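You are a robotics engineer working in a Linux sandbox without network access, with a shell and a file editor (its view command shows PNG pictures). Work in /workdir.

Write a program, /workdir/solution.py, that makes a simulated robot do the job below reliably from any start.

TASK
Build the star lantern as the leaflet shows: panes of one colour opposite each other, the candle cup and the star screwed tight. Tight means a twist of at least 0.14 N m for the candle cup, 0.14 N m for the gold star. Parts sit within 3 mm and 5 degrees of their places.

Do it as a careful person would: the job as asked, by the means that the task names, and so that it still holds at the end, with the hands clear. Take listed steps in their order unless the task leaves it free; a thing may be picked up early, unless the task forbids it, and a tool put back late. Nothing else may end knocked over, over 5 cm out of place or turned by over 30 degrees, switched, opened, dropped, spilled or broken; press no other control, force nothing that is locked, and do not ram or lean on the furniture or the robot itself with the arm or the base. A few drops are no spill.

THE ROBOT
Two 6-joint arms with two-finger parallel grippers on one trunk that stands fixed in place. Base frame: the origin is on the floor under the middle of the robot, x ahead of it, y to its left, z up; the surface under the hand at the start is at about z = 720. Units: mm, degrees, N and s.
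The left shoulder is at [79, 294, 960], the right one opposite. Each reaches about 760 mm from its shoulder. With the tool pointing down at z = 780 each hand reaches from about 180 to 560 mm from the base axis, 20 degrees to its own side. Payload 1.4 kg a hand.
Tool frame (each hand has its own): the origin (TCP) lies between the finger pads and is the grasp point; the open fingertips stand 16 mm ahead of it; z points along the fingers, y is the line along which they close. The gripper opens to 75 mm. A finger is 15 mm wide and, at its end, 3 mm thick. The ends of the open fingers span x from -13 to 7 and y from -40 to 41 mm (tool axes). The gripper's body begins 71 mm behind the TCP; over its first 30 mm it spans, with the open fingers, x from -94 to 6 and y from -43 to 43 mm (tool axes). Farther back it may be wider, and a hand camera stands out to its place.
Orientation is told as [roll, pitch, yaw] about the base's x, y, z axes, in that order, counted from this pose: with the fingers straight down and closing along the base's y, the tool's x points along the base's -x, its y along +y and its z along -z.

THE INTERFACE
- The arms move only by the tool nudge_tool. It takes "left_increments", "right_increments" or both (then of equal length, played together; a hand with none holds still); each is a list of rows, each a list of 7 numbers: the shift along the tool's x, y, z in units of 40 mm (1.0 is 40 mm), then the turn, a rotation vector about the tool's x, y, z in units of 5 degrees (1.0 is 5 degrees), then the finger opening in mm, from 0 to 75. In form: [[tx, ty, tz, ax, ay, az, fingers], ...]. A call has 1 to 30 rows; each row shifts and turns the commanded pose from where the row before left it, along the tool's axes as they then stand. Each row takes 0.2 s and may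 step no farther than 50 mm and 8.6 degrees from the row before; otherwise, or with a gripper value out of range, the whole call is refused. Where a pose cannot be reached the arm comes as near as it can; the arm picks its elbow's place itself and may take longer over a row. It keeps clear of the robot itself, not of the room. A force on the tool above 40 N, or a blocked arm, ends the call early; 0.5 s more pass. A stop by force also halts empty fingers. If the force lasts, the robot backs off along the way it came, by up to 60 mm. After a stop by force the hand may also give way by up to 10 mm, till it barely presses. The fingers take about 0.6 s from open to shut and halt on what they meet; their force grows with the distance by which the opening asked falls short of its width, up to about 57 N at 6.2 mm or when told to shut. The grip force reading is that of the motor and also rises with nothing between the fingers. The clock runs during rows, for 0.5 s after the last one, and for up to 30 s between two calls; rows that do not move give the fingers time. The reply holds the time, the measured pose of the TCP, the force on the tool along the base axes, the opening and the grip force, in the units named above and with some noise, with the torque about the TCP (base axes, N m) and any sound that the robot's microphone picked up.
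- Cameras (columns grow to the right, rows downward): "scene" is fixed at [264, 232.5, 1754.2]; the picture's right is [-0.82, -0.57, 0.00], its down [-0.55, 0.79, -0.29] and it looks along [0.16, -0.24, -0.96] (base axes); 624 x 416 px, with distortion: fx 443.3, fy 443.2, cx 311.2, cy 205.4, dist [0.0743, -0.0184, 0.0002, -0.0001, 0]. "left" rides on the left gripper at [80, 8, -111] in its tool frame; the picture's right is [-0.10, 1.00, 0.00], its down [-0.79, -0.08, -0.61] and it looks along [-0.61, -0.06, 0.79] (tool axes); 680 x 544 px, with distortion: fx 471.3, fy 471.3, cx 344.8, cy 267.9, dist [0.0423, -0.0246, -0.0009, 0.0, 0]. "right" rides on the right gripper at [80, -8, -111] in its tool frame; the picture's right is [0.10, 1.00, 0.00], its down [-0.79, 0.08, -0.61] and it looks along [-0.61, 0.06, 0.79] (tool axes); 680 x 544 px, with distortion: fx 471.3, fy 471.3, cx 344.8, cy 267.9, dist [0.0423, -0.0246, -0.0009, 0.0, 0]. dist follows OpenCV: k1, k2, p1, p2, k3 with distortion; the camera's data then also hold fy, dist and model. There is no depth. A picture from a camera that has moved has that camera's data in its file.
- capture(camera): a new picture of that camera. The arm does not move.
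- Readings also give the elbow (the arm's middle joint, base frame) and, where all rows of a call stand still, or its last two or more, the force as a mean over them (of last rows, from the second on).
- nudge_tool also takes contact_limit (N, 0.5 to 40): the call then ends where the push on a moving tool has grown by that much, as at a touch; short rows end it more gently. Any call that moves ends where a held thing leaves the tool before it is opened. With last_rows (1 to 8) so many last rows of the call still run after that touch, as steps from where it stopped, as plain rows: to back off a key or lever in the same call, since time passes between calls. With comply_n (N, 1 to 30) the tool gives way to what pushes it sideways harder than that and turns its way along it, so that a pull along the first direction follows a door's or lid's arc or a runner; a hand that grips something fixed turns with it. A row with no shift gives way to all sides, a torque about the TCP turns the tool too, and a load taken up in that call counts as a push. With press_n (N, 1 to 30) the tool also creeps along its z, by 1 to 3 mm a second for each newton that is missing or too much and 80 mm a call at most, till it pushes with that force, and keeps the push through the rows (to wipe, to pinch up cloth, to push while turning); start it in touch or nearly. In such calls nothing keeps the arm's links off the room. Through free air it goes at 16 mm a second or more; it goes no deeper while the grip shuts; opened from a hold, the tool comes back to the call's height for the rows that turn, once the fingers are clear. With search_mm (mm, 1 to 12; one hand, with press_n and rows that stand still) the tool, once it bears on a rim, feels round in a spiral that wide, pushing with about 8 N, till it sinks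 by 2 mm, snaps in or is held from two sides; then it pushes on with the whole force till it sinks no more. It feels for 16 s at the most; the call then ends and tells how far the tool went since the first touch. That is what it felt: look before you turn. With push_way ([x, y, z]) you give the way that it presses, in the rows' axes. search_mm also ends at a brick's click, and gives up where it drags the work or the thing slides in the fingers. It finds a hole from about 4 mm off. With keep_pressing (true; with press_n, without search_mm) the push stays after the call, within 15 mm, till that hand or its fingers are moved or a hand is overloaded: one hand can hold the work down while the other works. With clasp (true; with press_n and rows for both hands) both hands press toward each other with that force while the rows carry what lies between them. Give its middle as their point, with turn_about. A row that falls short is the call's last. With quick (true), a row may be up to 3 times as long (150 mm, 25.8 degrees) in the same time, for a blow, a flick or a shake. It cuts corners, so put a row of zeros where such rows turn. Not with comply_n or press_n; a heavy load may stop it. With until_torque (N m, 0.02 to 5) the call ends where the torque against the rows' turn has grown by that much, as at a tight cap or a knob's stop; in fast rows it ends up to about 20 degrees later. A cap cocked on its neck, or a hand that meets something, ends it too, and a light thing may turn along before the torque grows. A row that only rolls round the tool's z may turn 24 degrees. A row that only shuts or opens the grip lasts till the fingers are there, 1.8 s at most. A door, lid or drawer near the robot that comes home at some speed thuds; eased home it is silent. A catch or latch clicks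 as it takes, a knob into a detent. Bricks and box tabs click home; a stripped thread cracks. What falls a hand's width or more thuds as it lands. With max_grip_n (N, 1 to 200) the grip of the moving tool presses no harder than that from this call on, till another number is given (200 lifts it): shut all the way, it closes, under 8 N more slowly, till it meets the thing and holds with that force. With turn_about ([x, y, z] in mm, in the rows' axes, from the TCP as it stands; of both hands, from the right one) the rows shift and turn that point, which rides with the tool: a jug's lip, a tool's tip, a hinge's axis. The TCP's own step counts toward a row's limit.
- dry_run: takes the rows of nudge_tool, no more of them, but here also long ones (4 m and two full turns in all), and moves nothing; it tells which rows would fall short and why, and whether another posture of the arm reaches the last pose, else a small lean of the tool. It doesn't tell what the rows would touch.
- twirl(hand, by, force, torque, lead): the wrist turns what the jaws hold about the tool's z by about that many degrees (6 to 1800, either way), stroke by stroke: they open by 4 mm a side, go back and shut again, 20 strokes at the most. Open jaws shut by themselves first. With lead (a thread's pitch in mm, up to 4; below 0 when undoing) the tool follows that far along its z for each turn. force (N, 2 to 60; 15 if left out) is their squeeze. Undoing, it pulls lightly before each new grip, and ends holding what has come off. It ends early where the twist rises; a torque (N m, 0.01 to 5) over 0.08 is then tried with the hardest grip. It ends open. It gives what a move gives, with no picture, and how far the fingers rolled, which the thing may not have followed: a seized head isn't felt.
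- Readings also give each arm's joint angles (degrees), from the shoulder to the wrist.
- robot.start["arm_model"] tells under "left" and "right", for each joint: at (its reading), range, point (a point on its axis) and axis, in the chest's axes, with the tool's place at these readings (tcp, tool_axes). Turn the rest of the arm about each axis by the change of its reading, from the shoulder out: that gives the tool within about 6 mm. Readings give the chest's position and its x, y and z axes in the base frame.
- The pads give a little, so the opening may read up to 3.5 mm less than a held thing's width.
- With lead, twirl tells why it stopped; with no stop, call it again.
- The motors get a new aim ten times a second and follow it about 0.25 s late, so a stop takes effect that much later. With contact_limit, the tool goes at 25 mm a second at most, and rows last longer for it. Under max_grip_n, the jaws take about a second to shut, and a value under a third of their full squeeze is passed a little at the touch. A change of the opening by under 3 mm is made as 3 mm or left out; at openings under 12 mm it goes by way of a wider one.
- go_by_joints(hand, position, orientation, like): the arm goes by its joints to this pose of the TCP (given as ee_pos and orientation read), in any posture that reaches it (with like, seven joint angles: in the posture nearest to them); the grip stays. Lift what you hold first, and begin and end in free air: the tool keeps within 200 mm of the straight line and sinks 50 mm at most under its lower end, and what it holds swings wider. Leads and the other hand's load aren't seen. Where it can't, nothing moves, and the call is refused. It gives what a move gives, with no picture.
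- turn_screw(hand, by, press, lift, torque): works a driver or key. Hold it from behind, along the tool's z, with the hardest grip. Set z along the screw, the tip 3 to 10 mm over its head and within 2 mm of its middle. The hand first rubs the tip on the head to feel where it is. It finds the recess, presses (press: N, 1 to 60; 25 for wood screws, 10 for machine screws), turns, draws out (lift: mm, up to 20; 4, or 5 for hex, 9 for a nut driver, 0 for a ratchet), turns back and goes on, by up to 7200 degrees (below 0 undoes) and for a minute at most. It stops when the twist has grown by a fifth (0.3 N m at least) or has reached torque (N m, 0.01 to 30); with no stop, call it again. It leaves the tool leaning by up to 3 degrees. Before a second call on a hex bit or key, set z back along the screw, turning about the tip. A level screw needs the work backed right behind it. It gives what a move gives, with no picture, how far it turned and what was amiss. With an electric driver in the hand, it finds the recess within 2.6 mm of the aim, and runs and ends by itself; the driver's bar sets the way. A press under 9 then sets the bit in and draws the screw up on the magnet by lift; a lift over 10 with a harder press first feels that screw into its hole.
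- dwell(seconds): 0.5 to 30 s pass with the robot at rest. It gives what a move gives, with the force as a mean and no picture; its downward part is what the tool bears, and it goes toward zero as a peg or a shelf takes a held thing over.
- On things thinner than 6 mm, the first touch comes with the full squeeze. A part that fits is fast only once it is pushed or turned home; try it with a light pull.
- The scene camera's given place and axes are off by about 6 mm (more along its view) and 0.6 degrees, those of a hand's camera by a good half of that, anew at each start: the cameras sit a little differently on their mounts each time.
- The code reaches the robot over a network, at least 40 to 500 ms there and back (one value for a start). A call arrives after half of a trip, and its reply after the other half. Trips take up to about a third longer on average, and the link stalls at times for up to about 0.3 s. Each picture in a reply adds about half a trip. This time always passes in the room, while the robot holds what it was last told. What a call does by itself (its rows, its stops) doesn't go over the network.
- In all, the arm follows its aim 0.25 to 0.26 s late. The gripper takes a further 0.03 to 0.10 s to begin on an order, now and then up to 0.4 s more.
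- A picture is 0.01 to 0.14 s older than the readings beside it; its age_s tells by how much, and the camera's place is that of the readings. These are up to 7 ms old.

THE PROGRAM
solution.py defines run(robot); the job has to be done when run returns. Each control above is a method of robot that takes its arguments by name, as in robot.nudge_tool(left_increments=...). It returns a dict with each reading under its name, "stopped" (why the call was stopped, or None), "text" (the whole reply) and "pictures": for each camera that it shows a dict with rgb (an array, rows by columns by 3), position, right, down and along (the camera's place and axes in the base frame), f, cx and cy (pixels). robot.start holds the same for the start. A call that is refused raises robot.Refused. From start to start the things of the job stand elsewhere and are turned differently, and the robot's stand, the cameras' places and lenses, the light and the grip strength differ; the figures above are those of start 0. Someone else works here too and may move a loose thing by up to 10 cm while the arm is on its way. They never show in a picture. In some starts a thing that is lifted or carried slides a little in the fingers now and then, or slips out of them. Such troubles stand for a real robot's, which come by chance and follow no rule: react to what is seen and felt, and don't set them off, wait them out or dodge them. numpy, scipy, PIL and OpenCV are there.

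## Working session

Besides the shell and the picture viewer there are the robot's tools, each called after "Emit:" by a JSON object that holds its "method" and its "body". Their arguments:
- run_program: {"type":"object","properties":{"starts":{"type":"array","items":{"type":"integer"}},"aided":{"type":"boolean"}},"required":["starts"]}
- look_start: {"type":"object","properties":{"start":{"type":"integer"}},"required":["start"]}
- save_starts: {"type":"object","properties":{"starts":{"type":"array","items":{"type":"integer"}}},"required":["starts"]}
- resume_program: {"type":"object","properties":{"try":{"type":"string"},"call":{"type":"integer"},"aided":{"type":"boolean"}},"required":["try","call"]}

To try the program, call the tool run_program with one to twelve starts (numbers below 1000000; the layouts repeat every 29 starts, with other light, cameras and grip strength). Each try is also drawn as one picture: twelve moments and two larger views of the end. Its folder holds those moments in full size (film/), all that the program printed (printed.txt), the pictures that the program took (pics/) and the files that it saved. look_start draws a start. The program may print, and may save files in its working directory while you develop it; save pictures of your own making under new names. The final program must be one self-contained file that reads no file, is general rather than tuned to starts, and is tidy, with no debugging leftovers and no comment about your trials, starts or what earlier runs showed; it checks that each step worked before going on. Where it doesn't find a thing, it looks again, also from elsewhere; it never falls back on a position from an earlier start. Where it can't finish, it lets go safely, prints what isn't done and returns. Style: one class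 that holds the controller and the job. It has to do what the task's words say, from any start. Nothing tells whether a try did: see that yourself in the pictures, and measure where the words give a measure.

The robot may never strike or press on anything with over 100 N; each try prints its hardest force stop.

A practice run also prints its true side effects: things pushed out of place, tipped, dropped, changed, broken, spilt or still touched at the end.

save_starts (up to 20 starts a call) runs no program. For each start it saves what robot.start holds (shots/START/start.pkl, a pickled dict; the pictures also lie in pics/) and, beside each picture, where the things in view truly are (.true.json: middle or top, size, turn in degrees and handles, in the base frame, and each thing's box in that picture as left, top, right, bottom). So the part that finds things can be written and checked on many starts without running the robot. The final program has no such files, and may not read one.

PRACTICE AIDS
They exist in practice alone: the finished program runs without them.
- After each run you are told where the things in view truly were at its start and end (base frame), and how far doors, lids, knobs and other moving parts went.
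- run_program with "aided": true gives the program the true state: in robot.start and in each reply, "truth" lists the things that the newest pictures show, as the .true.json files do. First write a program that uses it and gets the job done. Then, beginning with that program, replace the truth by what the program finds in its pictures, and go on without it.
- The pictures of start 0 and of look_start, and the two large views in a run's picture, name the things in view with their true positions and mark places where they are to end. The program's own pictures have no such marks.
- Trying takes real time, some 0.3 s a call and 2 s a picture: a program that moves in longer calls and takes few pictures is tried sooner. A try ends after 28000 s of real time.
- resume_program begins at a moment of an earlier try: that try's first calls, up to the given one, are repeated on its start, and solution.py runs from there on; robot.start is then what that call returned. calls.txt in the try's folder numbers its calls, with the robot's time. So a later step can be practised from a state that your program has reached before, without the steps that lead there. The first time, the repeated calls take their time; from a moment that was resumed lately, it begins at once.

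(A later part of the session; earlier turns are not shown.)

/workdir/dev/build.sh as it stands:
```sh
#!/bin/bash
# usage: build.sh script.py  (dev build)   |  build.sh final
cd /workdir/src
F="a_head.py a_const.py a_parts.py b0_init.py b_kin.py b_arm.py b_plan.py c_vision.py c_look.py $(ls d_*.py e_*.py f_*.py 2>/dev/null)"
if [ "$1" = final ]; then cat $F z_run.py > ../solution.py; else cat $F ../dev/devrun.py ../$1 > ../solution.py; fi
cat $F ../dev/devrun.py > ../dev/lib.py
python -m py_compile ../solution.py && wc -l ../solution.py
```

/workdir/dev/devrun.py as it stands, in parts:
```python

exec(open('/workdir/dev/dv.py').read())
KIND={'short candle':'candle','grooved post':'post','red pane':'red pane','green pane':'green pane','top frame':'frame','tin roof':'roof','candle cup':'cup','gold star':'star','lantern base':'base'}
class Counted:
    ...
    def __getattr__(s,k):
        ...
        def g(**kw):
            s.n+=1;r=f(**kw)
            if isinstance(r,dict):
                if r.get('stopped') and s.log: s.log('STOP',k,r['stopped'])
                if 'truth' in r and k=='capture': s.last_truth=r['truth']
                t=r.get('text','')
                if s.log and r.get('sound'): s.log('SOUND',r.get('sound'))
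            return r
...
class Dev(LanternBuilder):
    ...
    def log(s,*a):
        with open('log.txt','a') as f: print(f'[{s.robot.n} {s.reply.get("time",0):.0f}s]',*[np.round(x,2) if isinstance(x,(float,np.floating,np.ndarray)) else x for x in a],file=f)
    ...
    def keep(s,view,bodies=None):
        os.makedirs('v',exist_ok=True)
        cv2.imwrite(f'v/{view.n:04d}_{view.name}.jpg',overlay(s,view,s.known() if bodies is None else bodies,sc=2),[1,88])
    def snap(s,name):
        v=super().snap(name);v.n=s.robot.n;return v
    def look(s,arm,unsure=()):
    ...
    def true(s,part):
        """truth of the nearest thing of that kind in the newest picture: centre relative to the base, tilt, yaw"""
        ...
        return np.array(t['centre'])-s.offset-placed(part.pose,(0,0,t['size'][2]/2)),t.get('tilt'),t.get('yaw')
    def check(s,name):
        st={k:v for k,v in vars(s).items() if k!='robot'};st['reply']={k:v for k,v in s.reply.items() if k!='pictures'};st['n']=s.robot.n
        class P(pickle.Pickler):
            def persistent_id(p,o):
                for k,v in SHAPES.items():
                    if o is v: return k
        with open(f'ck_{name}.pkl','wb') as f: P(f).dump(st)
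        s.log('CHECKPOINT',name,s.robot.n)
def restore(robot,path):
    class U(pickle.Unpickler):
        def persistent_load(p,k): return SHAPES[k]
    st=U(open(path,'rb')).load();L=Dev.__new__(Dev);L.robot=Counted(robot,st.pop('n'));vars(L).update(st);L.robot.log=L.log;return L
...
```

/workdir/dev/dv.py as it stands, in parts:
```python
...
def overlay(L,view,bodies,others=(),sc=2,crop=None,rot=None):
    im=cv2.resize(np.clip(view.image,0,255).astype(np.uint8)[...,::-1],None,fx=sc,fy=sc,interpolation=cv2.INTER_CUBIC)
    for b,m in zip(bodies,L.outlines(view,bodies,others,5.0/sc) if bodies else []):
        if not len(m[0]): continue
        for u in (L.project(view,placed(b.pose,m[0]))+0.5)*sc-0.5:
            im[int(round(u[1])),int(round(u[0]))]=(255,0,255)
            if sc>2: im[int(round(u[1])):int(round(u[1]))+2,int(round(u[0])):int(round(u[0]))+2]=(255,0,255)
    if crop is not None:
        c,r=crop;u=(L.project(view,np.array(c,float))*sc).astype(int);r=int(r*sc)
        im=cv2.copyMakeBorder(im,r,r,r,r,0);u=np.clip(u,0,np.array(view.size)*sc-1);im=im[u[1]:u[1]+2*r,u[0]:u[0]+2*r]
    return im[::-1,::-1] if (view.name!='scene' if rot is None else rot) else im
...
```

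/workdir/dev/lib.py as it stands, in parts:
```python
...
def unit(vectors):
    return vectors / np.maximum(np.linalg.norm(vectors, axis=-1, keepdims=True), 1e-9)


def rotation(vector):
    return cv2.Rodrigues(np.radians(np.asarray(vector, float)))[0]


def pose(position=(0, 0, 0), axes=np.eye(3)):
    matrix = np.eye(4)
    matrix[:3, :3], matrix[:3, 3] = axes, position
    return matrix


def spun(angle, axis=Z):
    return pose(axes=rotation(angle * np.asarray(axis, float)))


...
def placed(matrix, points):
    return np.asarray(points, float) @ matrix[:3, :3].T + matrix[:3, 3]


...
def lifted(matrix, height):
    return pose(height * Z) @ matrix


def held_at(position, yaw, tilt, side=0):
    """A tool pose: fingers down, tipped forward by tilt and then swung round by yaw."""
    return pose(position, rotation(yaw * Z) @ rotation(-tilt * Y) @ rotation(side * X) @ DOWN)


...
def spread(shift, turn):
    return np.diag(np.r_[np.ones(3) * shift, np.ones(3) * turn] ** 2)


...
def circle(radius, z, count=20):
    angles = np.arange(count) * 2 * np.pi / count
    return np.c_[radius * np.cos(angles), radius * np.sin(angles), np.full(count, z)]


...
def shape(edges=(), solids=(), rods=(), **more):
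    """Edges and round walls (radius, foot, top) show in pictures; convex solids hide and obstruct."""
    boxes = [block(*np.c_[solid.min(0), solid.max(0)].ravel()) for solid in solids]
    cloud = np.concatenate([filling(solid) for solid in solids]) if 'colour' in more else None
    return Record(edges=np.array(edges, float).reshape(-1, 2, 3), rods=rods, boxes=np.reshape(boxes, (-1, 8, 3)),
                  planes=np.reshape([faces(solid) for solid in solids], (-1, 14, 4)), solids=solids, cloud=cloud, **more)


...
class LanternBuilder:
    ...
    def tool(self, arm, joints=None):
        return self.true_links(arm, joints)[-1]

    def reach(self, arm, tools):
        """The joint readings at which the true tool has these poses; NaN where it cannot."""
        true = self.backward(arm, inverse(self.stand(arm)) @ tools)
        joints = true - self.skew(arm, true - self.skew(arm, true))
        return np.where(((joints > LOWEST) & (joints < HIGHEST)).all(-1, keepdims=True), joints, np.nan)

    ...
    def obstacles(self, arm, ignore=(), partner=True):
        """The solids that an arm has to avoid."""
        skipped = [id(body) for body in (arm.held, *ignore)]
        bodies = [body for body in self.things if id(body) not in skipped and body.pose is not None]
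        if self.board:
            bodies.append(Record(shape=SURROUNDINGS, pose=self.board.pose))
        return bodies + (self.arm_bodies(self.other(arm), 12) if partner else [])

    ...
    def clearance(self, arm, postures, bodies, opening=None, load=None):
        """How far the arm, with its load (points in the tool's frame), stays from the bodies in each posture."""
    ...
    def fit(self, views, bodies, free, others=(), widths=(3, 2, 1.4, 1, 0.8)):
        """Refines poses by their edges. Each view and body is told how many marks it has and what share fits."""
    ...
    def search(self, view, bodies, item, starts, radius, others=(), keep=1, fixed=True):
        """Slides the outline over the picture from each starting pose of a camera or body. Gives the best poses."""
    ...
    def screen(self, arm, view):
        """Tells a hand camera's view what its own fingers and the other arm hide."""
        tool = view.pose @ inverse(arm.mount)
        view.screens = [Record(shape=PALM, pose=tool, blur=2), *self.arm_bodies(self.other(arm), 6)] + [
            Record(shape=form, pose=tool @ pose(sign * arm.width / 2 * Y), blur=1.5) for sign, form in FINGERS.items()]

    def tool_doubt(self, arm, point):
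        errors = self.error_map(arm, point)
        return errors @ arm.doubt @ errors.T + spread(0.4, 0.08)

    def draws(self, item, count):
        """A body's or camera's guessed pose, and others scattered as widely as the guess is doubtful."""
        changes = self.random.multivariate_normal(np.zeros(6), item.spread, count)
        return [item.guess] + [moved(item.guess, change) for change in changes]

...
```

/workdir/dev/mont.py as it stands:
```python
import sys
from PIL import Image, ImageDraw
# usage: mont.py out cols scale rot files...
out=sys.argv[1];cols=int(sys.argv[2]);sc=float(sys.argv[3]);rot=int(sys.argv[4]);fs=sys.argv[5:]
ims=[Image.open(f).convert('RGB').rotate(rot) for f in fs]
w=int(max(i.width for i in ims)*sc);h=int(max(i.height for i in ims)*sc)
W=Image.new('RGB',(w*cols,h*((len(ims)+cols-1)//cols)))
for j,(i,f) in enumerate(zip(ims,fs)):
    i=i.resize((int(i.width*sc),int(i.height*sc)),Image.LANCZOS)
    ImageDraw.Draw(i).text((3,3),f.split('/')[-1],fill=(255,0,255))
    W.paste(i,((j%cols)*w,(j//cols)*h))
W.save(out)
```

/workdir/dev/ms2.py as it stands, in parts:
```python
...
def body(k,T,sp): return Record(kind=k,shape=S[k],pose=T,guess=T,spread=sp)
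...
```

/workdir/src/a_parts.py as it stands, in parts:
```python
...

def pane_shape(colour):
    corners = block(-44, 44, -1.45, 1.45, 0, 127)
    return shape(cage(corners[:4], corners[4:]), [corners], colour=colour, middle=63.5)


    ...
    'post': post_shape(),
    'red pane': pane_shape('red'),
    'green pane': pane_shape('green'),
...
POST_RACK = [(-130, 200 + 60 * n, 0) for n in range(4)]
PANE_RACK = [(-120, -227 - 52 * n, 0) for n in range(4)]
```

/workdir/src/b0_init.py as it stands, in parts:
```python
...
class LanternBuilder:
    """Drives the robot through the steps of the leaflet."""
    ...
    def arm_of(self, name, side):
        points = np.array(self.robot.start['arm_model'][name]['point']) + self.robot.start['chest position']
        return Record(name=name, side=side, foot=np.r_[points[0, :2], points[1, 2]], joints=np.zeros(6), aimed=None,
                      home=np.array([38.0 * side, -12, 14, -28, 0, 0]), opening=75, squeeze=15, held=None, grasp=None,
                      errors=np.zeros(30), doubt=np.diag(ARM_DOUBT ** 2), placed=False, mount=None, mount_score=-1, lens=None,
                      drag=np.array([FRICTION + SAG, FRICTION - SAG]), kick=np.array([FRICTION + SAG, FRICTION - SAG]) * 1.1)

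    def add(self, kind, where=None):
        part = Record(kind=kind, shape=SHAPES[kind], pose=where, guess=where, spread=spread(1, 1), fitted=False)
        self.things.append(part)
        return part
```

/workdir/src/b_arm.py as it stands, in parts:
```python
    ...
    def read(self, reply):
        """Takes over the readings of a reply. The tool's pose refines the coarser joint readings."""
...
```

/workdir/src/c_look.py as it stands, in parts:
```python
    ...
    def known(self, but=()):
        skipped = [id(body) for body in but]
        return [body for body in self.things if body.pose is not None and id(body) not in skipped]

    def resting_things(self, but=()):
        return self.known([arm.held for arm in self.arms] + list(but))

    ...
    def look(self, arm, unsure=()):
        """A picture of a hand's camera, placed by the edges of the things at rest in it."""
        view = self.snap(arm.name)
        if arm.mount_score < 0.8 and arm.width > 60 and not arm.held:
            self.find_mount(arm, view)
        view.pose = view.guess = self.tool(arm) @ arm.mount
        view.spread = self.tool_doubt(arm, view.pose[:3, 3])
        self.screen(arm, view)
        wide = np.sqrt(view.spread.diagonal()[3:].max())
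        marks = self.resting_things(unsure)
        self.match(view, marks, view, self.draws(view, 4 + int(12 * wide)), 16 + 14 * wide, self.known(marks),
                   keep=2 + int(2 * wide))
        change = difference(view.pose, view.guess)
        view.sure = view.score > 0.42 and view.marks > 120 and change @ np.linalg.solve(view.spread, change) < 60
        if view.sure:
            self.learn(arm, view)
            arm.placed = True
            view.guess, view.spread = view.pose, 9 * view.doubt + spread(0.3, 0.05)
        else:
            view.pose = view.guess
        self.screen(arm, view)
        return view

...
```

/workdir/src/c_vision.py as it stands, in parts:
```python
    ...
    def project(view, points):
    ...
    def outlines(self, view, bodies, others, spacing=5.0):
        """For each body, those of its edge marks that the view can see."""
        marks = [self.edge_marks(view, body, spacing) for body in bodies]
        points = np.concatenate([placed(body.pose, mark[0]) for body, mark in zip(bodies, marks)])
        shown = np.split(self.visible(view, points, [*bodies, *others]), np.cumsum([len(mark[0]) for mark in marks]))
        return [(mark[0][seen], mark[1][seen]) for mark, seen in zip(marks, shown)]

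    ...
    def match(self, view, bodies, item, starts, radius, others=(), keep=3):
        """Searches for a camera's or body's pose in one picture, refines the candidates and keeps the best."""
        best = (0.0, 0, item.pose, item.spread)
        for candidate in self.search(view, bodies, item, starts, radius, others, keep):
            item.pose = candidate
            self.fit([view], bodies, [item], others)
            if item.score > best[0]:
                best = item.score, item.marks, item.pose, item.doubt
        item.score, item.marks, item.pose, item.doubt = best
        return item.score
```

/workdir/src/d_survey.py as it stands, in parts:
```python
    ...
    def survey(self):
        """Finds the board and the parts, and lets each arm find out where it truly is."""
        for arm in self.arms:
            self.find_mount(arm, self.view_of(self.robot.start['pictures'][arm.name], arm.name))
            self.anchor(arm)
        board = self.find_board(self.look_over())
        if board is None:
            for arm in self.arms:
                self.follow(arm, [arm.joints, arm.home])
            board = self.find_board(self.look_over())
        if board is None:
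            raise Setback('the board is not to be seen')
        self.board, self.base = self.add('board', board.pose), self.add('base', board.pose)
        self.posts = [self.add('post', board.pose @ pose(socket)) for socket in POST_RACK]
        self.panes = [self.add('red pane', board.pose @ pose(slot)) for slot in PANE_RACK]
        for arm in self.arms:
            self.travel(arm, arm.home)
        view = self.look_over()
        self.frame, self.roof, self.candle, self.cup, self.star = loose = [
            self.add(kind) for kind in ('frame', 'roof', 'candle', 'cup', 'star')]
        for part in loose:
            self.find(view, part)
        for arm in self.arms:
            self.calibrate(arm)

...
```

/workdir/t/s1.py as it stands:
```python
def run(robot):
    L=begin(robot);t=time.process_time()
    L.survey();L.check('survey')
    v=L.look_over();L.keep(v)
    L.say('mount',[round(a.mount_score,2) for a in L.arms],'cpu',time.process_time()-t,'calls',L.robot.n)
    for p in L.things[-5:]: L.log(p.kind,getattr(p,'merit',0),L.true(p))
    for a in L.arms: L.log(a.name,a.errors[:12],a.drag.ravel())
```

```bash
cd /workdir/runs/010_start0; cat log.txt; cat calls.txt | cut -c1-110 | head -30; ls v; cd /workdir; python dev/mont.py tmp/m.png 3 0.36 0 runs/010_start0/v/*t.jpg
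```

```text
[8 22s] look left sure 0.46 699 chg [ 15.25 -10.23  -8.1   -0.81  -1.18  -0.09] cpu 1.5
[10 32s] look left sure 0.86 924 chg [ 3.51  5.96  4.44 -0.24  1.17  0.23] cpu 0.5
[12 37s] look left sure 0.86 748 chg [8.86 3.87 2.44 0.34 0.7  0.2 ] cpu 0.7
[16 54s] look right sure 0.45 721 chg [ 19.62 -10.23   1.17  -0.86   2.24   0.45] cpu 1.3
[18 64s] look right sure 0.57 836 chg [ 8.04 -2.74 -3.48  1.    0.51  0.54] cpu 0.6
[20 68s] look right sure 0.71 699 chg [ 1.97 -3.84 -2.84  0.21  0.69 -0.08] cpu 0.6
[22 77s] CHECKPOINT survey 22
[23 77s] mount [np.float64(0.85), np.float64(0.9)] cpu 14.83 calls 23
[23 77s] frame 0.81 None
[23 77s] roof 0.79 None
[23 77s] candle 0.48 None
[23 77s] cup 0.57 None
[23 77s] star 0.61 None
[23 77s] left [17.92 -5.27 -0.55 -0.16  0.12  0.08  0.3  -0.37  0.46 -1.04 -0.84 -0.23] [0.47 1.8  1.29 1.11 0.66 0.9  0.42 1.5  1.08 0.95 0.8  0.99]
[23 77s] right [ 33.05 -10.97  -1.54  -0.05   0.05  -0.02  -0.09   0.63   0.52   2.19   1.41   0.77] [0.52 1.9  1.   1.09 0.8  1.   0.46 1.35 1.14 0.98 0.75 0.98]
1 1.2 s go_by_joints
2 2.6 s go_by_joints
3 2.8 s capture
4 8.4 s nudge_tool
5 12.0 s nudge_tool
6 12.3 s capture
7 21.9 s nudge_tool
8 22.2 s capture
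9 31.8 s nudge_tool
10 32.0 s capture
11 37.0 s nudge_tool
12 37.3 s capture
13 42.5 s nudge_tool
14 46.5 s nudge_tool
15 54.1 s nudge_tool
16 54.5 s capture
17 63.8 s nudge_tool
18 64.2 s capture
19 68.2 s nudge_tool
20 68.5 s capture
21 73.5 s nudge_tool
22 77.2 s nudge_tool
23 77.5 s capture
0008_left.jpg
0010_left.jpg
0012_left.jpg
0016_right.jpg
0018_right.jpg
0020_right.jpg
0023_scene.jpg
```

View /workdir/tmp/m.png

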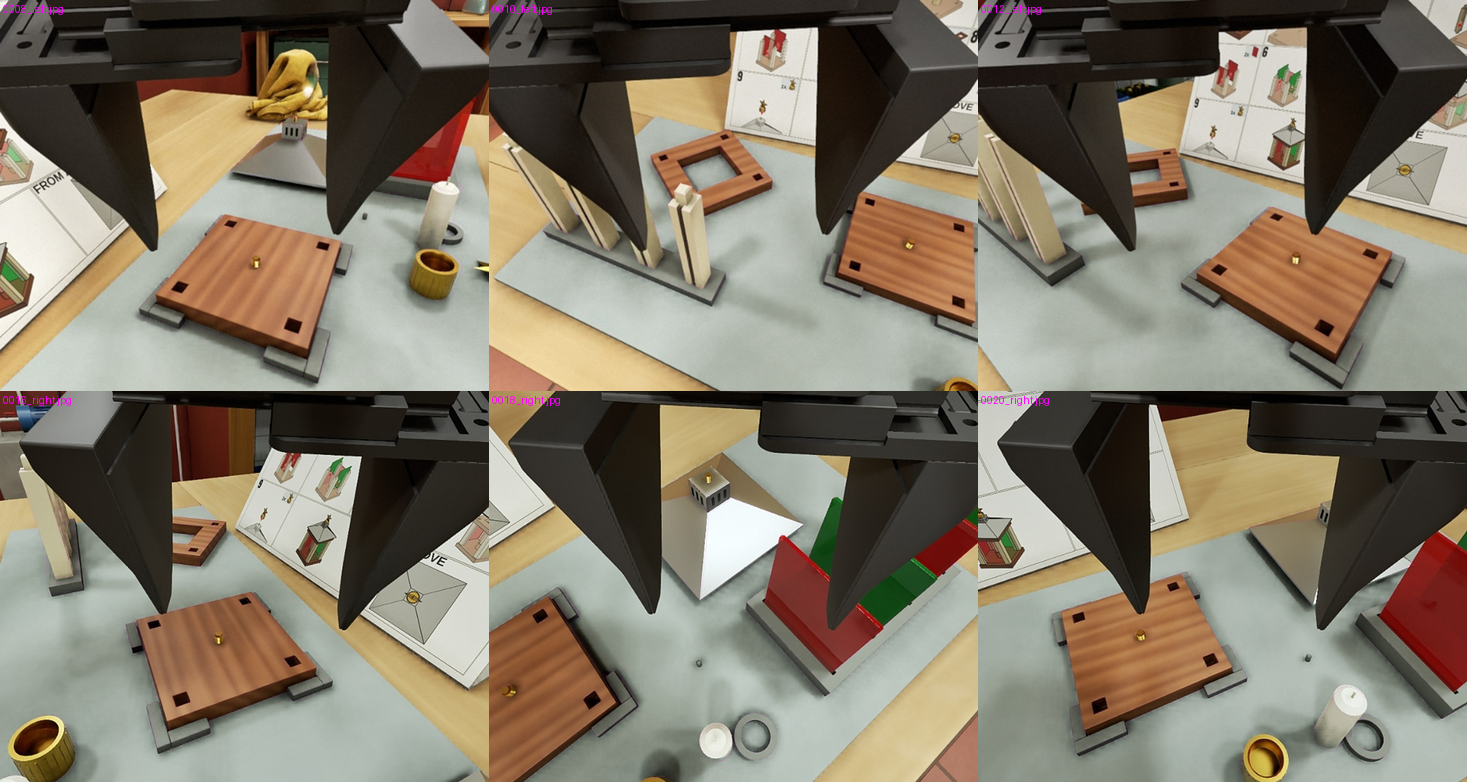

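```bash
cd /workdir; python - <<'E'
import cv2,numpy as np
ims=[cv2.imread(f'runs/010_start0/v/{n}.jpg') for n in('0008_left','0016_right','0018_right','0020_right')]
out=[]
for im in ims:
    m=((im[...,1].astype(int)+70<im[...,0])&(im[...,1].astype(int)+50<im[...,2])).astype(np.uint8)
    im[cv2.dilate(m,np.ones((2,2),np.uint8))>0]=(255,0,255)
    out.append(cv2.resize(im[250:],None,fx=.55,fy=.55,interpolation=cv2.INTER_AREA))
cv2.imwrite('tmp/m.png',np.vstack([np.hstack(out[:2]),np.hstack(out[2:])]))
E
cat runs/010_start0/pics/*true.json 2>/dev/null | head -c 600; ls runs/010_start0/pics | head -20
```

```text
000_left.json
000_left.png
000_right.json
000_right.png
000_scene.json
000_scene.png
003_scene.json
003_scene.png
007_scene.json
007_scene.png
010_left.json
010_left.png
013_left.json
013_left.png
016_left.json
016_left.png
022_right.json
022_right.png
025_right.json
025_right.png
```

View /workdir/tmp/m.png

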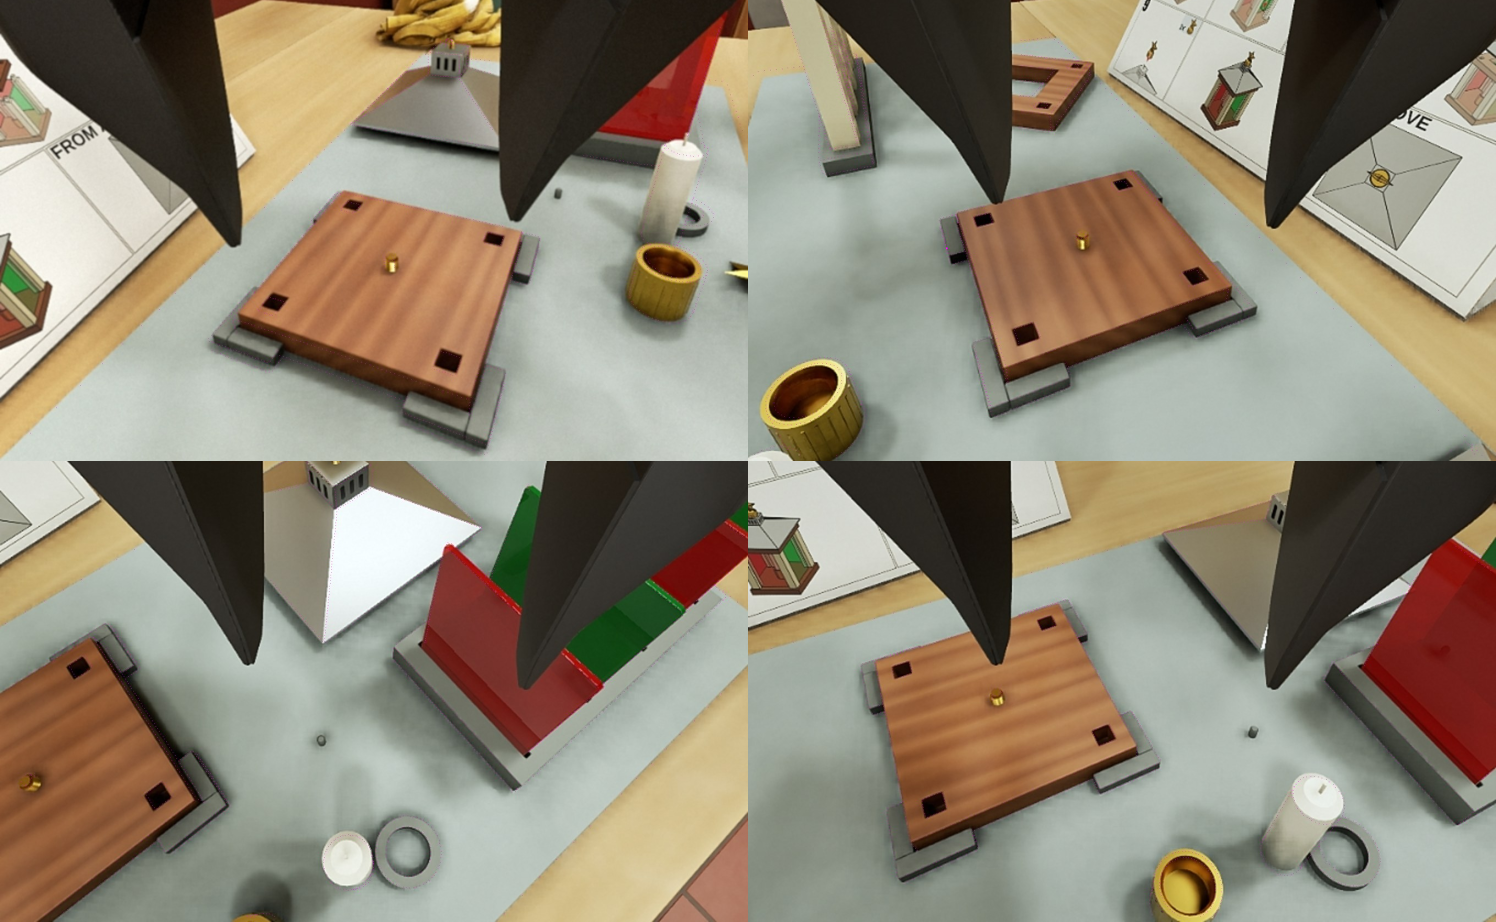

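```bash
cd /workdir; python - <<'E'
s=open('dev/devrun.py').read()
s=s.replace('''        os.makedirs('v',exist_ok=True)
        cv2.imwrite(f'v/{view.n:04d}_{view.name}.jpg',overlay(s,view,s.known() if bodies is None else bodies,sc=2),[1,88])''','''        os.makedirs('v',exist_ok=True)
        bodies=s.known() if bodies is None else bodies
        pts=[s.project(view,placed(b.pose,m[0])) for b,m in zip(bodies,s.outlines(view,bodies,[],3))]
        pickle.dump((view.shot,view.name,np.concatenate(pts).astype(np.float32),s.project(view,np.array(getattr(s,'focus',None) if getattr(s,'focus',None) is not None else s.base.pose[:3,3]))),open(f'v/{view.n:04d}.pkl','wb'))''')
s=s.replace("v=super().snap(name);v.n=s.robot.n;return v","s.check(f'{s.robot.n:04d}',True);v=super().snap(name);v.n=s.robot.n;v.shot=s.robot.shots=vars(s.robot).get('shots',-1)+1;return v")
s=s.replace("def check(s,name):","def check(s,name,quiet=False):\n        if getattr(s,'offline',0): return\n        os.makedirs('ck',exist_ok=True)").replace("st['n']=s.robot.n","st['n']=s.robot.n;st['shots']=vars(s.robot).get('shots',-1)+1").replace("f'ck_{name}.pkl'","f'ck/{name}.pkl'").replace("        s.log('CHECKPOINT'","        if not quiet: s.log('CHECKPOINT'")
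s=s.replace("if 'truth' in r and k=='capture': s.last_truth=r['truth']","if 'truth' in r: s.last_truth=r['truth']")
s+='''def pics_of(run):
    import glob
    return [f for f in sorted(glob.glob(run+'/pics/*.png'),key=lambda f:int(os.path.basename(f).split('_')[0])) if not os.path.basename(f).startswith('000_')]
def replay(run,n):
    """the state just before the capture that is call n, with a robot that hands out the run's pictures from there on"""
    import json
    files=pics_of(run)
    def capture(camera):
        f=files[L.shots];L.shots+=1;d=json.load(open(f[:-3]+'json'));assert camera in f,(camera,f)
        return {'pictures':{camera:{**d,'rgb':cv2.imread(f)[...,::-1]}}}
    L=restore(Record(start=None,Refused=KeyError,capture=capture),f'{run}/ck/{n-1:04d}.pkl');L.offline=1
    L.log=lambda *a:print(*[np.round(x,2) if isinstance(x,(float,np.floating,np.ndarray)) else x for x in a]);L.keep=lambda *a,**k:0
    return L
'''
open('dev/devrun.py','w').write(s)
s=open('dev/dv.py').read()
s=s.replace("if sc>2:","if sc>1.5:")
open('dev/dv.py','w').write(s)
E
cat > dev/sv.py <<'E'
# sv.py run n1,n2,.. [radius px around focus (0 = whole)] [cell size] [cols] : overlays of saved looks -> tmp/m.png
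import sys,pickle,glob,os,cv2,numpy as np
run=glob.glob(f'/workdir/runs/{sys.argv[1]}*')[0];ns=[int(x) for x in sys.argv[2].split(',')]
r=int(sys.argv[3]) if len(sys.argv)>3 else 0;cell=int(sys.argv[4]) if len(sys.argv)>4 else 680;cols=int(sys.argv[5]) if len(sys.argv)>5 else 2
files=[f for f in sorted(glob.glob(run+'/pics/*.png'),key=lambda f:int(os.path.basename(f).split('_')[0])) if not os.path.basename(f).startswith('000_')]
out=[]
for n in ns:
    shot,name,pts,focus=pickle.load(open(f'{run}/v/{abs(n):04d}.pkl','rb'));im=cv2.imread(files[shot]);h,w=im.shape[:2]
    if r: x0,y0=int(np.clip(focus[0]-r,0,w-2*r)),int(np.clip(focus[1]-r,0,h-2*r));im=im[y0:y0+2*r,x0:x0+2*r]
    else: x0=y0=0
    sc=cell/im.shape[1];im=cv2.resize(im,None,fx=sc,fy=sc,interpolation=cv2.INTER_CUBIC)
    if n>0:
      for u in (pts-(x0,y0)+0.5)*sc-0.5: cv2.circle(im,tuple((u*8).astype(int)),7 if sc>1.4 else 4,(255,0,255),-1,cv2.LINE_AA,3)
    if name!='scene': im=np.ascontiguousarray(im[::-1,::-1])
    cv2.putText(im,f'{n} {name}',(3,14),0,0.5,(255,255,0),1);out.append(im)
h=max(i.shape[0] for i in out);W=np.zeros((h*((len(out)+cols-1)//cols),cell*min(cols,len(out))+2,3),np.uint8)
for j,i in enumerate(out): W[j//cols*h:j//cols*h+i.shape[0],j%cols*cell:j%cols*cell+i.shape[1]]=i
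cv2.imwrite('/workdir/tmp/m.png',W)
E
python - <<'E'
s=open('/workdir/t/s1.py').read()
s+="    L.log(str(vars(L.robot).get('last_truth'))[:500])\n"
open('/workdir/t/s1.py','w').write(s)
E
dev/build.sh t/s1.py; cat runs/010_start0/pics/010_left.json | head -c 500
```

```text
1185 ../solution.py
{"position": [466.8, 223.5, 962.5], "right": [0.9064, 0.4209, 0.0362], "down": [0.1971, -0.4971, 0.845], "along": [0.3737, -0.7587, -0.5335], "f": 471.3, "cx": 344.8, "cy": 267.9, "fy": 471.3, "dist": [0.0423, -0.0246, -0.0009, 0.0, 0], "model": "radial", "age_s": 0.038}
```

Emit:
{"method": "run_program", "body": {"starts": [0], "aided": true}}

```text
start 0: the program ran to its end; ended at 76 s after 22 calls; force stops 0; side effects: none; picture: runs/011_start0/film.png
truly, at the start (base frame, mm): short candle middle [415.0, -103.0, 765.0], turned -8.0 degrees; grooved post middle [430.0, 210.0, 807.0], turned -90.0 degrees; grooved post middle [430.0, 270.0, 807.0], turned -90.0 degrees; grooved post middle [430.0, 330.0, 807.0], turned -90.0 degrees; grooved post middle [430.0, 390.0, 807.0], turned -90.0 degrees; red pane middle [440.0, -217.0, 793.0], turned 0.0 degrees; green pane middle [440.0, -269.0, 793.0], turned 0.0 degrees; red pane middle [440.0, -321.0, 793.0], turned 0.0 degrees; green pane middle [440.0, -373.0, 793.0], turned 0.0 degrees; top frame middle [588.0, 276.0, 738.0], turned -38.0 degrees; tin roof middle [600.0, -240.0, 768.0], turned -90.0 degrees; candle cup middle [415.0, -41.0, 744.0], turned -148.0 degrees; gold star middle [357.0, -75.0, 737.0], turned 36.0 degrees; lantern board middle [515.0, 10.0, 734.0], turned -90.0 degrees; lantern base middle [560.0, 10.0, 742.0], turned -90.0 degrees; yellow t-shirt middle [685.0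, -532.0, 758.0], its own corners (two of the hem, then the upper outer ends) [[687.0, -605.0, 721.0], [677.0, -544.0, 721.0], [771.0, -477.0, 721.0], [605.0, -586.0, 721.0]], the middle of its top edge [687.0, -452.0, 732.0], 18% lying open
truly, at the end (base frame, mm): short candle middle [415.0, -103.0, 765.0], turned -8.0 degrees; grooved post middle [430.0, 210.0, 807.0], turned -90.0 degrees; grooved post middle [430.0, 270.0, 807.0], turned -90.0 degrees; grooved post middle [430.0, 330.0, 807.0], turned -90.0 degrees; grooved post middle [430.0, 390.0, 807.0], turned -90.0 degrees; red pane middle [440.0, -217.0, 793.0], turned 0.0 degrees; green pane middle [440.0, -269.0, 793.0], turned 0.0 degrees; red pane middle [440.0, -321.0, 793.0], turned 0.0 degrees; green pane middle [440.0, -373.0, 793.0], turned 0.0 degrees; top frame middle [588.0, 276.0, 738.0], turned -38.0 degrees; tin roof middle [600.0, -240.0, 768.0], turned -90.0 degrees; candle cup middle [415.0, -41.0, 744.0], turned -148.0 degrees; gold star middle [357.0, -75.0, 737.0], turned 36.0 degrees
mount [np.float64(0.85), np.float64(0.9)] cpu 13.31 calls 22
```

```bash
cd /workdir; cat runs/011_start0/log.txt | cut -c1-520; python dev/sv.py 011 8,16 0 760
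```

```text
[8 21s] look left sure 0.43 736 chg [13.91 -3.04 -7.52 -1.59 -0.86  0.21] cpu 1.2
[10 31s] look left sure 0.86 966 chg [ 4.44  0.15  2.1   0.44  0.85 -0.27] cpu 0.7
[12 36s] look left sure 0.87 775 chg [ 4.8   2.16  1.02  0.39  0.43 -0.02] cpu 0.7
[16 53s] look right sure 0.73 735 chg [ 27.73 -11.77  -3.87   0.02   3.5    1.15] cpu 1.3
[18 62s] look right sure 0.71 1024 chg [ 1.11 -3.07 -3.56 -0.   -0.14  0.05] cpu 0.6
[20 68s] look right sure 0.67 572 chg [-3.24 -0.91 -1.79 -0.05  0.08  0.3 ] cpu 0.8
[21 76s] CHECKPOINT survey 21
[22 76s] mount [np.float64(0.85), np.float64(0.9)] cpu 13.31 calls 22
[22 76s] frame 0.81 None
[22 76s] roof 0.79 None
[22 76s] candle 0.48 None
[22 76s] cup 0.57 None
[22 76s] star 0.61 None
[22 76s] left [13.51 -8.12  0.84 -0.06  0.07  0.23  0.93  0.29  0.15 -1.11 -1.17 -0.89] [0.47 1.8  1.23 1.07 0.69 0.88 0.45 1.45 1.03 0.99 0.86 1.03]
[22 76s] right [33.04 -9.41 -1.95  0.07  0.09 -0.03 -0.12  0.68  0.4   2.49  1.44  1.03] [0.5  1.8  1.   1.15 0.79 0.96 0.46 1.39 1.18 0.96 0.85 0.98]
[22 76s] [{'name': 'short candle', 'centre': [415.0, -103.0, 765.0], 'size': [22.0, 22.0, 72.0], 'yaw': -8.0, 'tilt': 0, 'foot_top_z': [729.0, 801.0]}, {'name': 'grooved post', 'centre': [430.0, 210.0, 807.0], 'size': [20.0, 20.0, 156.0], 'yaw': -90.0, 'tilt': 0, 'foot_top_z': [729.0, 885.0]}, {'name': 'grooved post', 'centre': [430.0, 270.0, 807.0], 'size': [20.0, 20.0, 156.0], 'yaw': -90.0, 'tilt': 0, 'foot_top_z': [729.0, 885.0]}, {'name': 'grooved post', 'centre': [430.0, 330.0, 807.0], 'size': [20.0
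```

View /workdir/tmp/m.png

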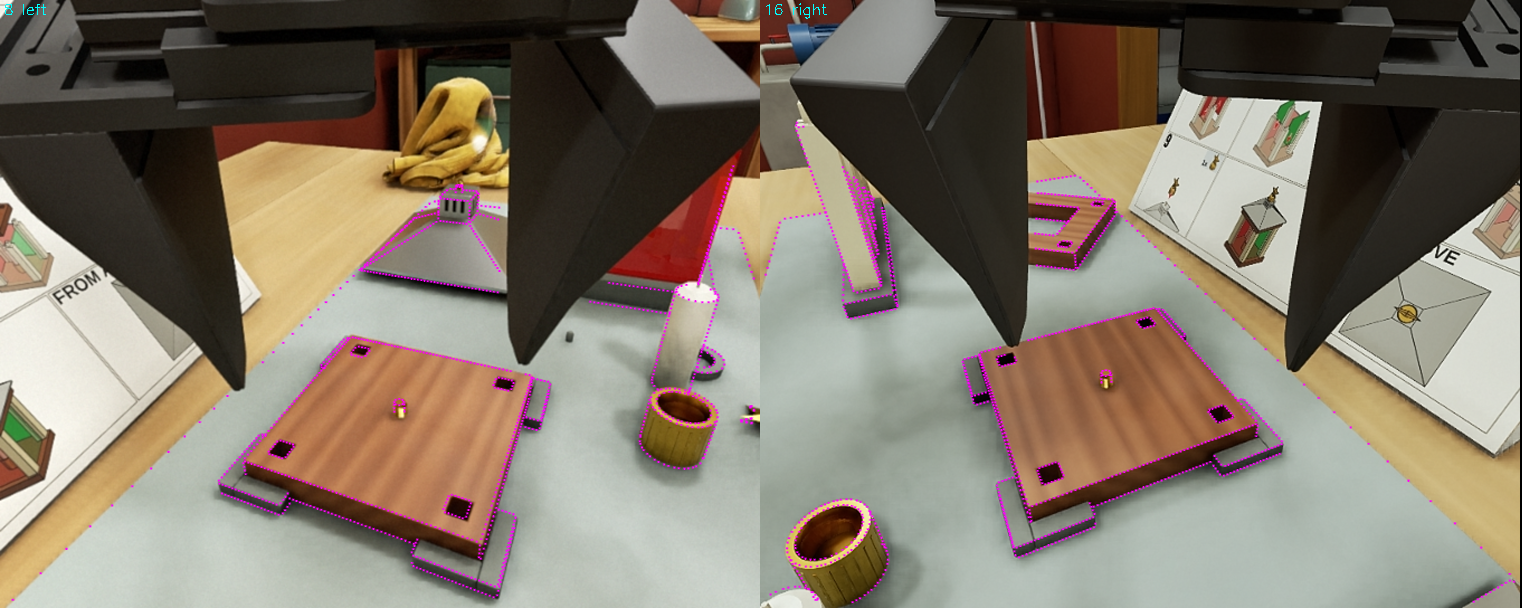

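```bash
cd /workdir; cat > tmp/a.py <<'E'
exec(open('/workdir/dev/lib.py').read())
for n in (8,16,20):
  for mode in range(4):
    L=replay('runs/011_start0',n);arm=L.arms[n>14]
    view=L.snap(arm.name)
    view.pose=view.guess=L.tool(arm)@arm.mount;view.spread=L.tool_doubt(arm,view.pose[:3,3]);L.screen(arm,view)
    wide=np.sqrt(view.spread.diagonal()[3:].max());t=time.time()
    marks=L.things if mode%2==0 else L.things[:10]
    res=[]
    for c in L.search(view,marks,view,L.draws(view,4+int(12*wide)),16+14*wide,L.known(marks),2+int(2*wide)):
        view.pose=c;L.fit([view],marks,[view],L.known(marks),widths=(3,2,1.4,1,.8) if mode<2 else (8,5,4,3,2,1.4,1,.8));res.append(view.score)
    print(n,mode,round(wide,2),np.array(res),round(time.time()-t,2))
E
python tmp/a.py
```

```text
8 0 2.7 [0.35 0.38 0.32 0.26 0.31 0.31 0.38] 1.9
8 1 2.7 [0.4  0.85 0.44 0.33 0.4  0.38 0.69] 1.16
8 2 2.7 [0.34 0.69 0.69 0.32 0.34 0.66 0.69] 2.24
8 3 2.7 [0.42 0.85 0.44 0.45 0.85 0.4  0.85] 1.22
16 0 2.7 [0.38 0.73 0.32 0.37 0.32 0.36 0.33] 1.33
16 1 2.7 [0.36 0.43 0.84 0.33 0.37 0.56 0.39] 0.98
16 2 2.7 [0.72 0.72 0.34 0.45 0.34 0.73 0.33] 1.65
16 3 2.7 [0.37 0.84 0.84 0.35 0.84 0.84 0.35] 1.22
20 0 0.51 [0.64 0.63 0.64] 0.47
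20 1 0.51 [0.73 0.73 0.73] 0.37
20 2 0.51 [0.64 0.64 0.64] 0.63
20 3 0.51 [0.73 0.73 0.74] 0.45
```

```bash
cd /workdir; python - <<'E'
s=open('src/c_vision.py').read()
s=s.replace("self.fit([view], bodies, [item], others)\n            if item.score > best[0]","self.fit([view], bodies, [item], others, (7, 4.5, 3, 2, 1.3, 0.8))\n            if item.score > best[0]")
open('src/c_vision.py','w').write(s)
s=open('src/c_look.py').read()
s=s.replace("marks = self.resting_things(unsure)\n","marks = [body for body in self.resting_things(unsure) if body.firm]\n").replace("view.score > 0.42 and","view.score > 0.52 and")
s=s.replace("            arm.placed = True\n","")
open('src/c_look.py','w').write(s)
s=open('src/b0_init.py').read()
s=s.replace("spread=spread(1, 1), fitted=False)","spread=spread(1, 1),\n                      firm=where is not None, fitted=False)").replace(" placed=False,","")
open('src/b0_init.py','w').write(s)
E
cat >> src/a_parts.py <<'E'


def handling(width, spots, yaws, tilts, turns, best_tilt, **more):
    """The grips on a part (tool poses in its frame), how handy each is, and the turns that leave the part alike."""
    choices = list(itertools.product(spots, yaws, tilts))
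    return Record(width=width, grips=np.array([held_at(*choice) for choice in choices]), turns=np.array(turns),
                  merits=np.array([-abs(tilt - best_tilt) / 150 - 0.05 * spots.index(spot) for spot, _, tilt in choices]),
                  **more)


def all_round(count):
    return [spun(360 * n / count) for n in range(count)]


def heights(*values):
    return [(0, 0, value) for value in values]


# The lift clears a part's rack, the entry is how far above its seat a part first meets the lantern, and the
# slack (mm across, degrees of tilt, degrees of turn) is how far it may be off there.
HANDLING = {
    'cup': handling(32, heights(21, 25), [0], range(-40, 91, 5), all_round(24), 35, lift=30, entry=9, slack=(0.3, 0.8, 30)),
    'candle': handling(22, heights(52, 58), [0], range(-40, 91, 10), all_round(24), 35, lift=30, entry=16,
                       slack=(0.6, 1.5, 30)),
    'post': handling(20, heights(112, 128, 95), range(0, 360, 90), range(-90, 91, 10),
                     [np.eye(4), pose(156 * Z) @ spun(180, unit(Y - X))], 35, lift=34, entry=14, slack=(0.35, 0.7, 1.3)),
    'pane': handling(3, [(0, 0, 112), (-15, 0, 112), (-28, 0, 112), (15, 0, 112)], [0], range(-90, 111, 10), all_round(2), 45,
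                     lift=40, entry=128, slack=(0.25, 0.6, 0.4)),
    'frame': handling(30, [(0, 50, 14), (10, 50, 14), (-10, 50, 14), (0, -50, 14), (10, -50, 14), (-10, -50, 14)], [0],
                      range(-40, 71, 10), all_round(4), 30, lift=30, entry=14, slack=(0.4, 0.6, 0.5)),
    'roof': handling(30, heights(61, 65), [0], range(-50, 91, 10), all_round(4), 35, lift=30, entry=10, slack=(0.5, 1, 1)),
    'star': handling(26, heights(8), range(0, 180, 15), range(-110, 111, 10), all_round(2), 70, lift=30, entry=9,
                     slack=(0.3, 0.8, 30)),
}
E
sed -i "s/    'red pane': pane_shape('red'),/    'pane': pane_shape(),/; /'green pane': pane_shape/d; s/def pane_shape(colour):/def pane_shape():/; s/\[corners\], colour=colour, middle=63.5/[corners], colour='glass', middle=63.5/" src/a_parts.py
sed -i "s/'red pane', board.pose/'pane', board.pose/" src/d_survey.py
sed -i "s/'red pane':'red pane','green pane':'green pane'/'red pane':'pane','green pane':'pane'/" dev/devrun.py dev/off.py
sed -i "s/'red pane':'pane','green pane':'pane',/'red pane':'pane','green pane':'pane',/" dev/devrun.py
cat > src/e_grip.py <<'E'

    # ---------------------------------------------------------------- choosing grips

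    def ease(self, arm, part, places, rises, bodies):
        """How well each grip suits each of a part's poses: to come and go with open fingers, and to raise the part."""
        way = HANDLING[part.kind]
        tools = places[:, None] @ way.grips
        stages = [tools @ pose(-back * Z) for back in (0, 20, STAND_OFF)] + [lifted(tools, rise) for rise in rises]
        postures = self.reach(arm, np.array(stages))
        leeway, room = self.leeway(postures).min(0), np.full(tools.shape[:2], 8.0)
        for number, stage in enumerate(postures):
            fine = (leeway > 2) & (room > 0.5)
            if fine.any():
                opening = way.width + (SPARE if number < 3 else 0)
                room[fine] = np.minimum(room[fine], self.clearance(arm, stage[fine], bodies, opening))
        return np.where((leeway > 2) & (room > 0.5), np.sqrt(room.clip(0) / 8) + np.sqrt(leeway.clip(0, 20) / 20), -np.inf)

    def ways_to_take(self, arm, part):
        way = HANDLING[part.kind]
        return self.ease(arm, part, part.pose @ way.turns, [way.lift], self.obstacles(arm, [part], partner=False))

    def ways_to_fit(self, arm, part, seat):
        way = HANDLING[part.kind]
        return self.ease(arm, part, seat @ way.turns, [way.entry / 2, way.entry + 22], self.obstacles(arm, [part], partner=False))
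E
cat >> src/a_const.py <<'E'

STAND_OFF = 45
SPARE = 16
E
dev/build.sh t/s1.py
cat > dev/off.py <<'E'
exec(open('/workdir/dev/lib.py').read())
import json
def truth(n):
    seen={}
    for c in('scene','left','right'):
        for t in json.load(open(f'/workdir/shots/{n}/pics/000_{c}.true.json'))['things']: seen[(t['name'],tuple(t['centre']))]=t
    return list(seen.values())
def fake(n,full=True):
    st=pickle.load(open(f'/workdir/shots/{n}/start.pkl','rb'))
    L=LanternBuilder(Record(start=st,capture=lambda camera:st))
    if not full: return L
    th=truth(n);p=min((t['centre'] for t in th if t['name']=='grooved post'),key=lambda c:c[1]);B=np.array([p[0]+130,p[1]-200,729])
    L.board,L.base=L.add('board',pose(B)),L.add('base',pose(B))
    L.posts=[L.add('post',pose(B+s)) for s in POST_RACK];L.panes=[L.add('pane',pose(B+s)) for s in PANE_RACK]
    for t in th:
        k=KIND.get(t['name'])
        if k in('cup','candle','frame','roof','star'):
            R=rotation([0,0,t['yaw']])@rotation([t['tilt'] if k=='star' else 0,0,0])
            setattr(L,k,L.add(k,pose(np.array(t['centre'])-R[:,2]*t['size'][2]/2,R)))
    for a in L.arms: a.joints=a.home.copy()
    return L
E
cat > tmp/a.py <<'E'
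exec(open('/workdir/dev/off.py').read())
def desc(part,n):
    g=HANDLING[part.kind].grips[n];z=g[:3,2];y=g[:3,1];yaw=np.degrees(np.arctan2(-y[0],y[1]));f=rotation([0,0,yaw])[:,0]
    return f'{g[:3,3].astype(int).tolist()} y{yaw:.0f} t{np.degrees(np.arctan2(z@f,-z[2])):.0f}'
def best(L,parts,seat):
    out=[]
    for arm in L.arms:
        f=L.ways_to_fit(arm,parts[0],seat)
        for p in parts:
            t=L.ways_to_take(arm,p);tot=t.max(0)+f.max(0)+HANDLING[p.kind].merits;n=tot.argmax();out.append((tot[n],arm.name[0],p,n,np.isfinite(f).sum(),np.isfinite(t).sum()))
    b=max(out,key=lambda e:e[0])
    s=f'{b[0]:.1f} {b[1]} {desc(b[2],b[3])}' if np.isfinite(b[0]) else 'NONE '+str([(o[1],int(o[4]),int(o[5])) for o in (out[0],out[-1])])
    b[2].pose=seat;return b[2],s
for n in map(int,sys.argv[1:]):
    L=fake(n);B=L.base.pose;t=time.time();r=[]
    for k,seat in(('cup',pose(18*Z)),('candle',pose(32*Z))):
        if hasattr(L,k): r.append(k+' '+best(L,[getattr(L,k)],B@seat)[1])
    left=list(L.posts)
    for nm,a in(('FR',0),('FL',90),('NR',-90),('NL',180)):
        p,s=best(L,left,B@spun(a)@pose((50,-50,4)));left=[q for q in left if q is not p];r.append(nm+' '+s)
    left=list(L.panes)
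    for nm,a in(('far',-90),('near',90),('L',0),('R',180)):
        p,s=best(L,left,B@spun(a)@pose((0,50,18)));left=[q for q in left if q is not p];r.append(nm+' '+s)
    for k,seat in(('frame',146),('roof',154),('star',223)):
        if hasattr(L,k): r.append(k+' '+best(L,[getattr(L,k)],B@pose(seat*Z))[1])
    print(n,B[:2,3],round(time.time()-t),' | '.join(r))
E
python tmp/a.py 9 0 3 1 4 26 10 25
```

```text
1245 ../solution.py
9 [510.  10.] 4 cup 4.0 l [0, 0, 25] y-0 t35 | candle 4.0 l [0, 0, 52] y-0 t30 | FR 3.9 r [0, 0, 112] y90 t50 | FL 3.8 l [0, 0, 128] y-90 t30 | NR 4.0 l [0, 0, 112] y-0 t30 | NL 4.0 l [0, 0, 112] y90 t30 | far NONE [('l', 0, 4), ('r', 0, 27)] | near 3.8 r [0, 0, 112] y-0 t40 | L 3.6 r [0, 0, 112] y-0 t50 | R 4.0 r [0, 0, 112] y-0 t40 | frame NONE [('l', 58, 0), ('r', 54, 0)] | roof 4.0 r [0, 0, 61] y-0 t40 | star NONE [('l', 17, 0), ('r', 17, 0)]
0 [560.  10.] 3 cup 4.0 l [0, 0, 25] y-0 t35 | candle 4.0 l [0, 0, 52] y-0 t30 | FR 3.8 r [0, 0, 112] y-0 t70 | FL NONE [('l', 18, 61), ('r', 10, 0)] | NR 4.0 l [0, 0, 112] y-0 t40 | NL 4.0 l [0, 0, 112] y90 t30 | far NONE [('l', 0, 5), ('r', 0, 31)] | near 3.2 r [0, 0, 112] y-0 t50 | L NONE [('l', 5, 0), ('r', 0, 31)] | R 3.8 r [15, 0, 112] y-0 t50 | frame NONE [('l', 40, 0), ('r', 35, 0)] | roof 3.9 r [0, 0, 61] y-0 t50 | star NONE [('l', 18, 2), ('r', 19, 9)]
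3 [560.  60.] 2 cup 4.0 l [0, 0, 25] y-0 t35 | candle 4.0 l [0, 0, 52] y-0 t30 | FR 3.9 l [0, 0, 112] y-0 t50 | FL 3.0 l [0, 0, 128] y-90 t30 | NR 4.0 l [0, 0, 112] y-0 t40 | NL 4.0 l [0, 0, 112] y90 t30 | far NONE [('l', 0, 13), ('r', 0, 30)] | near NONE [('l', 2, 5), ('r', 0, 30)] | L NONE [('l', 6, 0), ('r', 0, 30)] | R 3.7 r [0, 0, 112] y-0 t50 | frame NONE [('l', 55, 0), ('r', 27, 0)] | roof 3.7 r [0, 0, 65] y-0 t60 | star NONE [('l', 17, 0), ('r', 20, 0)]
1 [610. -40.] 3 cup 3.9 r [0, 0, 25] y-0 t40 | candle 4.0 r [0, 0, 52] y-0 t40 | FR 3.8 r [0, 0, 112] y-0 t60 | FL NONE [('l', 10, 55), ('r', 10, 0)] | NR 3.6 l [0, 0, 112] y-0 t70 | NL 2.7 l [0, 0, 95] y-90 t-30 | far NONE [('l', 0, 0), ('r', 0, 31)] | near NONE [('l', 0, 0), ('r', 0, 31)] | L NONE [('l', 0, 0), ('r', 0, 31)] | R 3.8 r [15, 0, 112] y-0 t50 | frame NONE [('l', 19, 0), ('r', 34, 0)] | roof 3.9 r [0, 0, 61] y-0 t50 | star NONE [('l', 21, 1), ('r', 20, 6)]
4 [610. -90.] 3 cup 3.9 r [0, 0, 25] y-0 t35 | candle 4.0 r [0, 0, 52] y-0 t40 | FR 3.9 r [0, 0, 112] y-0 t50 | FL NONE [('l', 8, 49), ('r', 13, 0)] | NR 3.8 r [0, 0, 112] y90 t70 | NL NONE [('l', 28, 80), ('r', 23, 3)] | far NONE [('l', 0, 0), ('r', 0, 34)] | near NONE [('l', 0, 0), ('r', 0, 34)] | L 3.4 r [0, 0, 112] y-0 t50 | R 3.8 r [15, 0, 112] y-0 t50 | frame NONE [('l', 10, 0), ('r', 39, 0)] | roof 3.9 r [0, 0, 61] y-0 t50 | star NONE [('l', 19, 0), ('r', 18, 0)]
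26 [ 610. -140.] 2 cup 4.0 r [0, 0, 25] y-0 t35 | candle 4.0 r [0, 0, 52] y-0 t30 | FR 4.0 r [0, 0, 112] y-0 t40 | FL NONE [('l', 4, 43), ('r', 13, 1)] | NR 3.8 r [0, 0, 112] y90 t60 | NL NONE [('l', 24, 80), ('r', 27, 7)] | far NONE [('l', 0, 0), ('r', 0, 32)] | near NONE [('l', 0, 0), ('r', 0, 32)] | L 3.8 r [15, 0, 112] y-0 t50 | R 4.0 r [0, 0, 112] y-0 t40 | frame NONE [('l', 5, 0), ('r', 37, 0)] | roof 3.9 r [0, 0, 61] y-0 t50 | star NONE [('l', 14, 0), ('r', 18, 0)]
10 [660. -90.] 2 cup 3.9 r [0, 0, 25] y-0 t40 | candle 3.9 r [0, 0, 52] y-0 t50 | FR 3.8 r [0, 0, 112] y-0 t60 | FL NONE [('l', 4, 39), ('r', 8, 0)] | NR 3.3 r [0, 0, 112] y90 t80 | NL NONE [('l', 19, 60), ('r', 17, 0)] | far NONE [('l', 0, 0), ('r', 0, 30)] | near NONE [('l', 0, 0), ('r', 0, 30)] | L NONE [('l', 0, 0), ('r', 0, 30)] | R 3.3 r [0, 0, 112] y-0 t50 | frame NONE [('l', 3, 0), ('r', 17, 0)] | roof 3.7 r [0, 0, 65] y-0 t60 | star NONE [('l', 11, 0), ('r', 20, 0)]
25 [660.  10.] 2 cup 3.9 l [0, 0, 25] y-0 t50 | candle 3.9 l [0, 0, 52] y-0 t50 | FR 3.3 r [0, 0, 112] y-0 t80 | FL NONE [('l', 10, 48), ('r', 1, 0)] | NR 3.1 l [0, 0, 128] y-0 t80 | NL NONE [('l', 20, 60), ('r', 11, 0)] | far NONE [('l', 0, 3), ('r', 0, 30)] | near NONE [('l', 0, 0), ('r', 0, 30)] | L NONE [('l', 0, 0), ('r', 0, 30)] | R NONE [('l', 0, 0), ('r', 0, 30)] | frame NONE [('l', 11, 0), ('r', 10, 0)] | roof NONE [('l', 8, 0), ('r', 6, 6)] | star NONE [('l', 19, 0), ('r', 18, 0)]
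```

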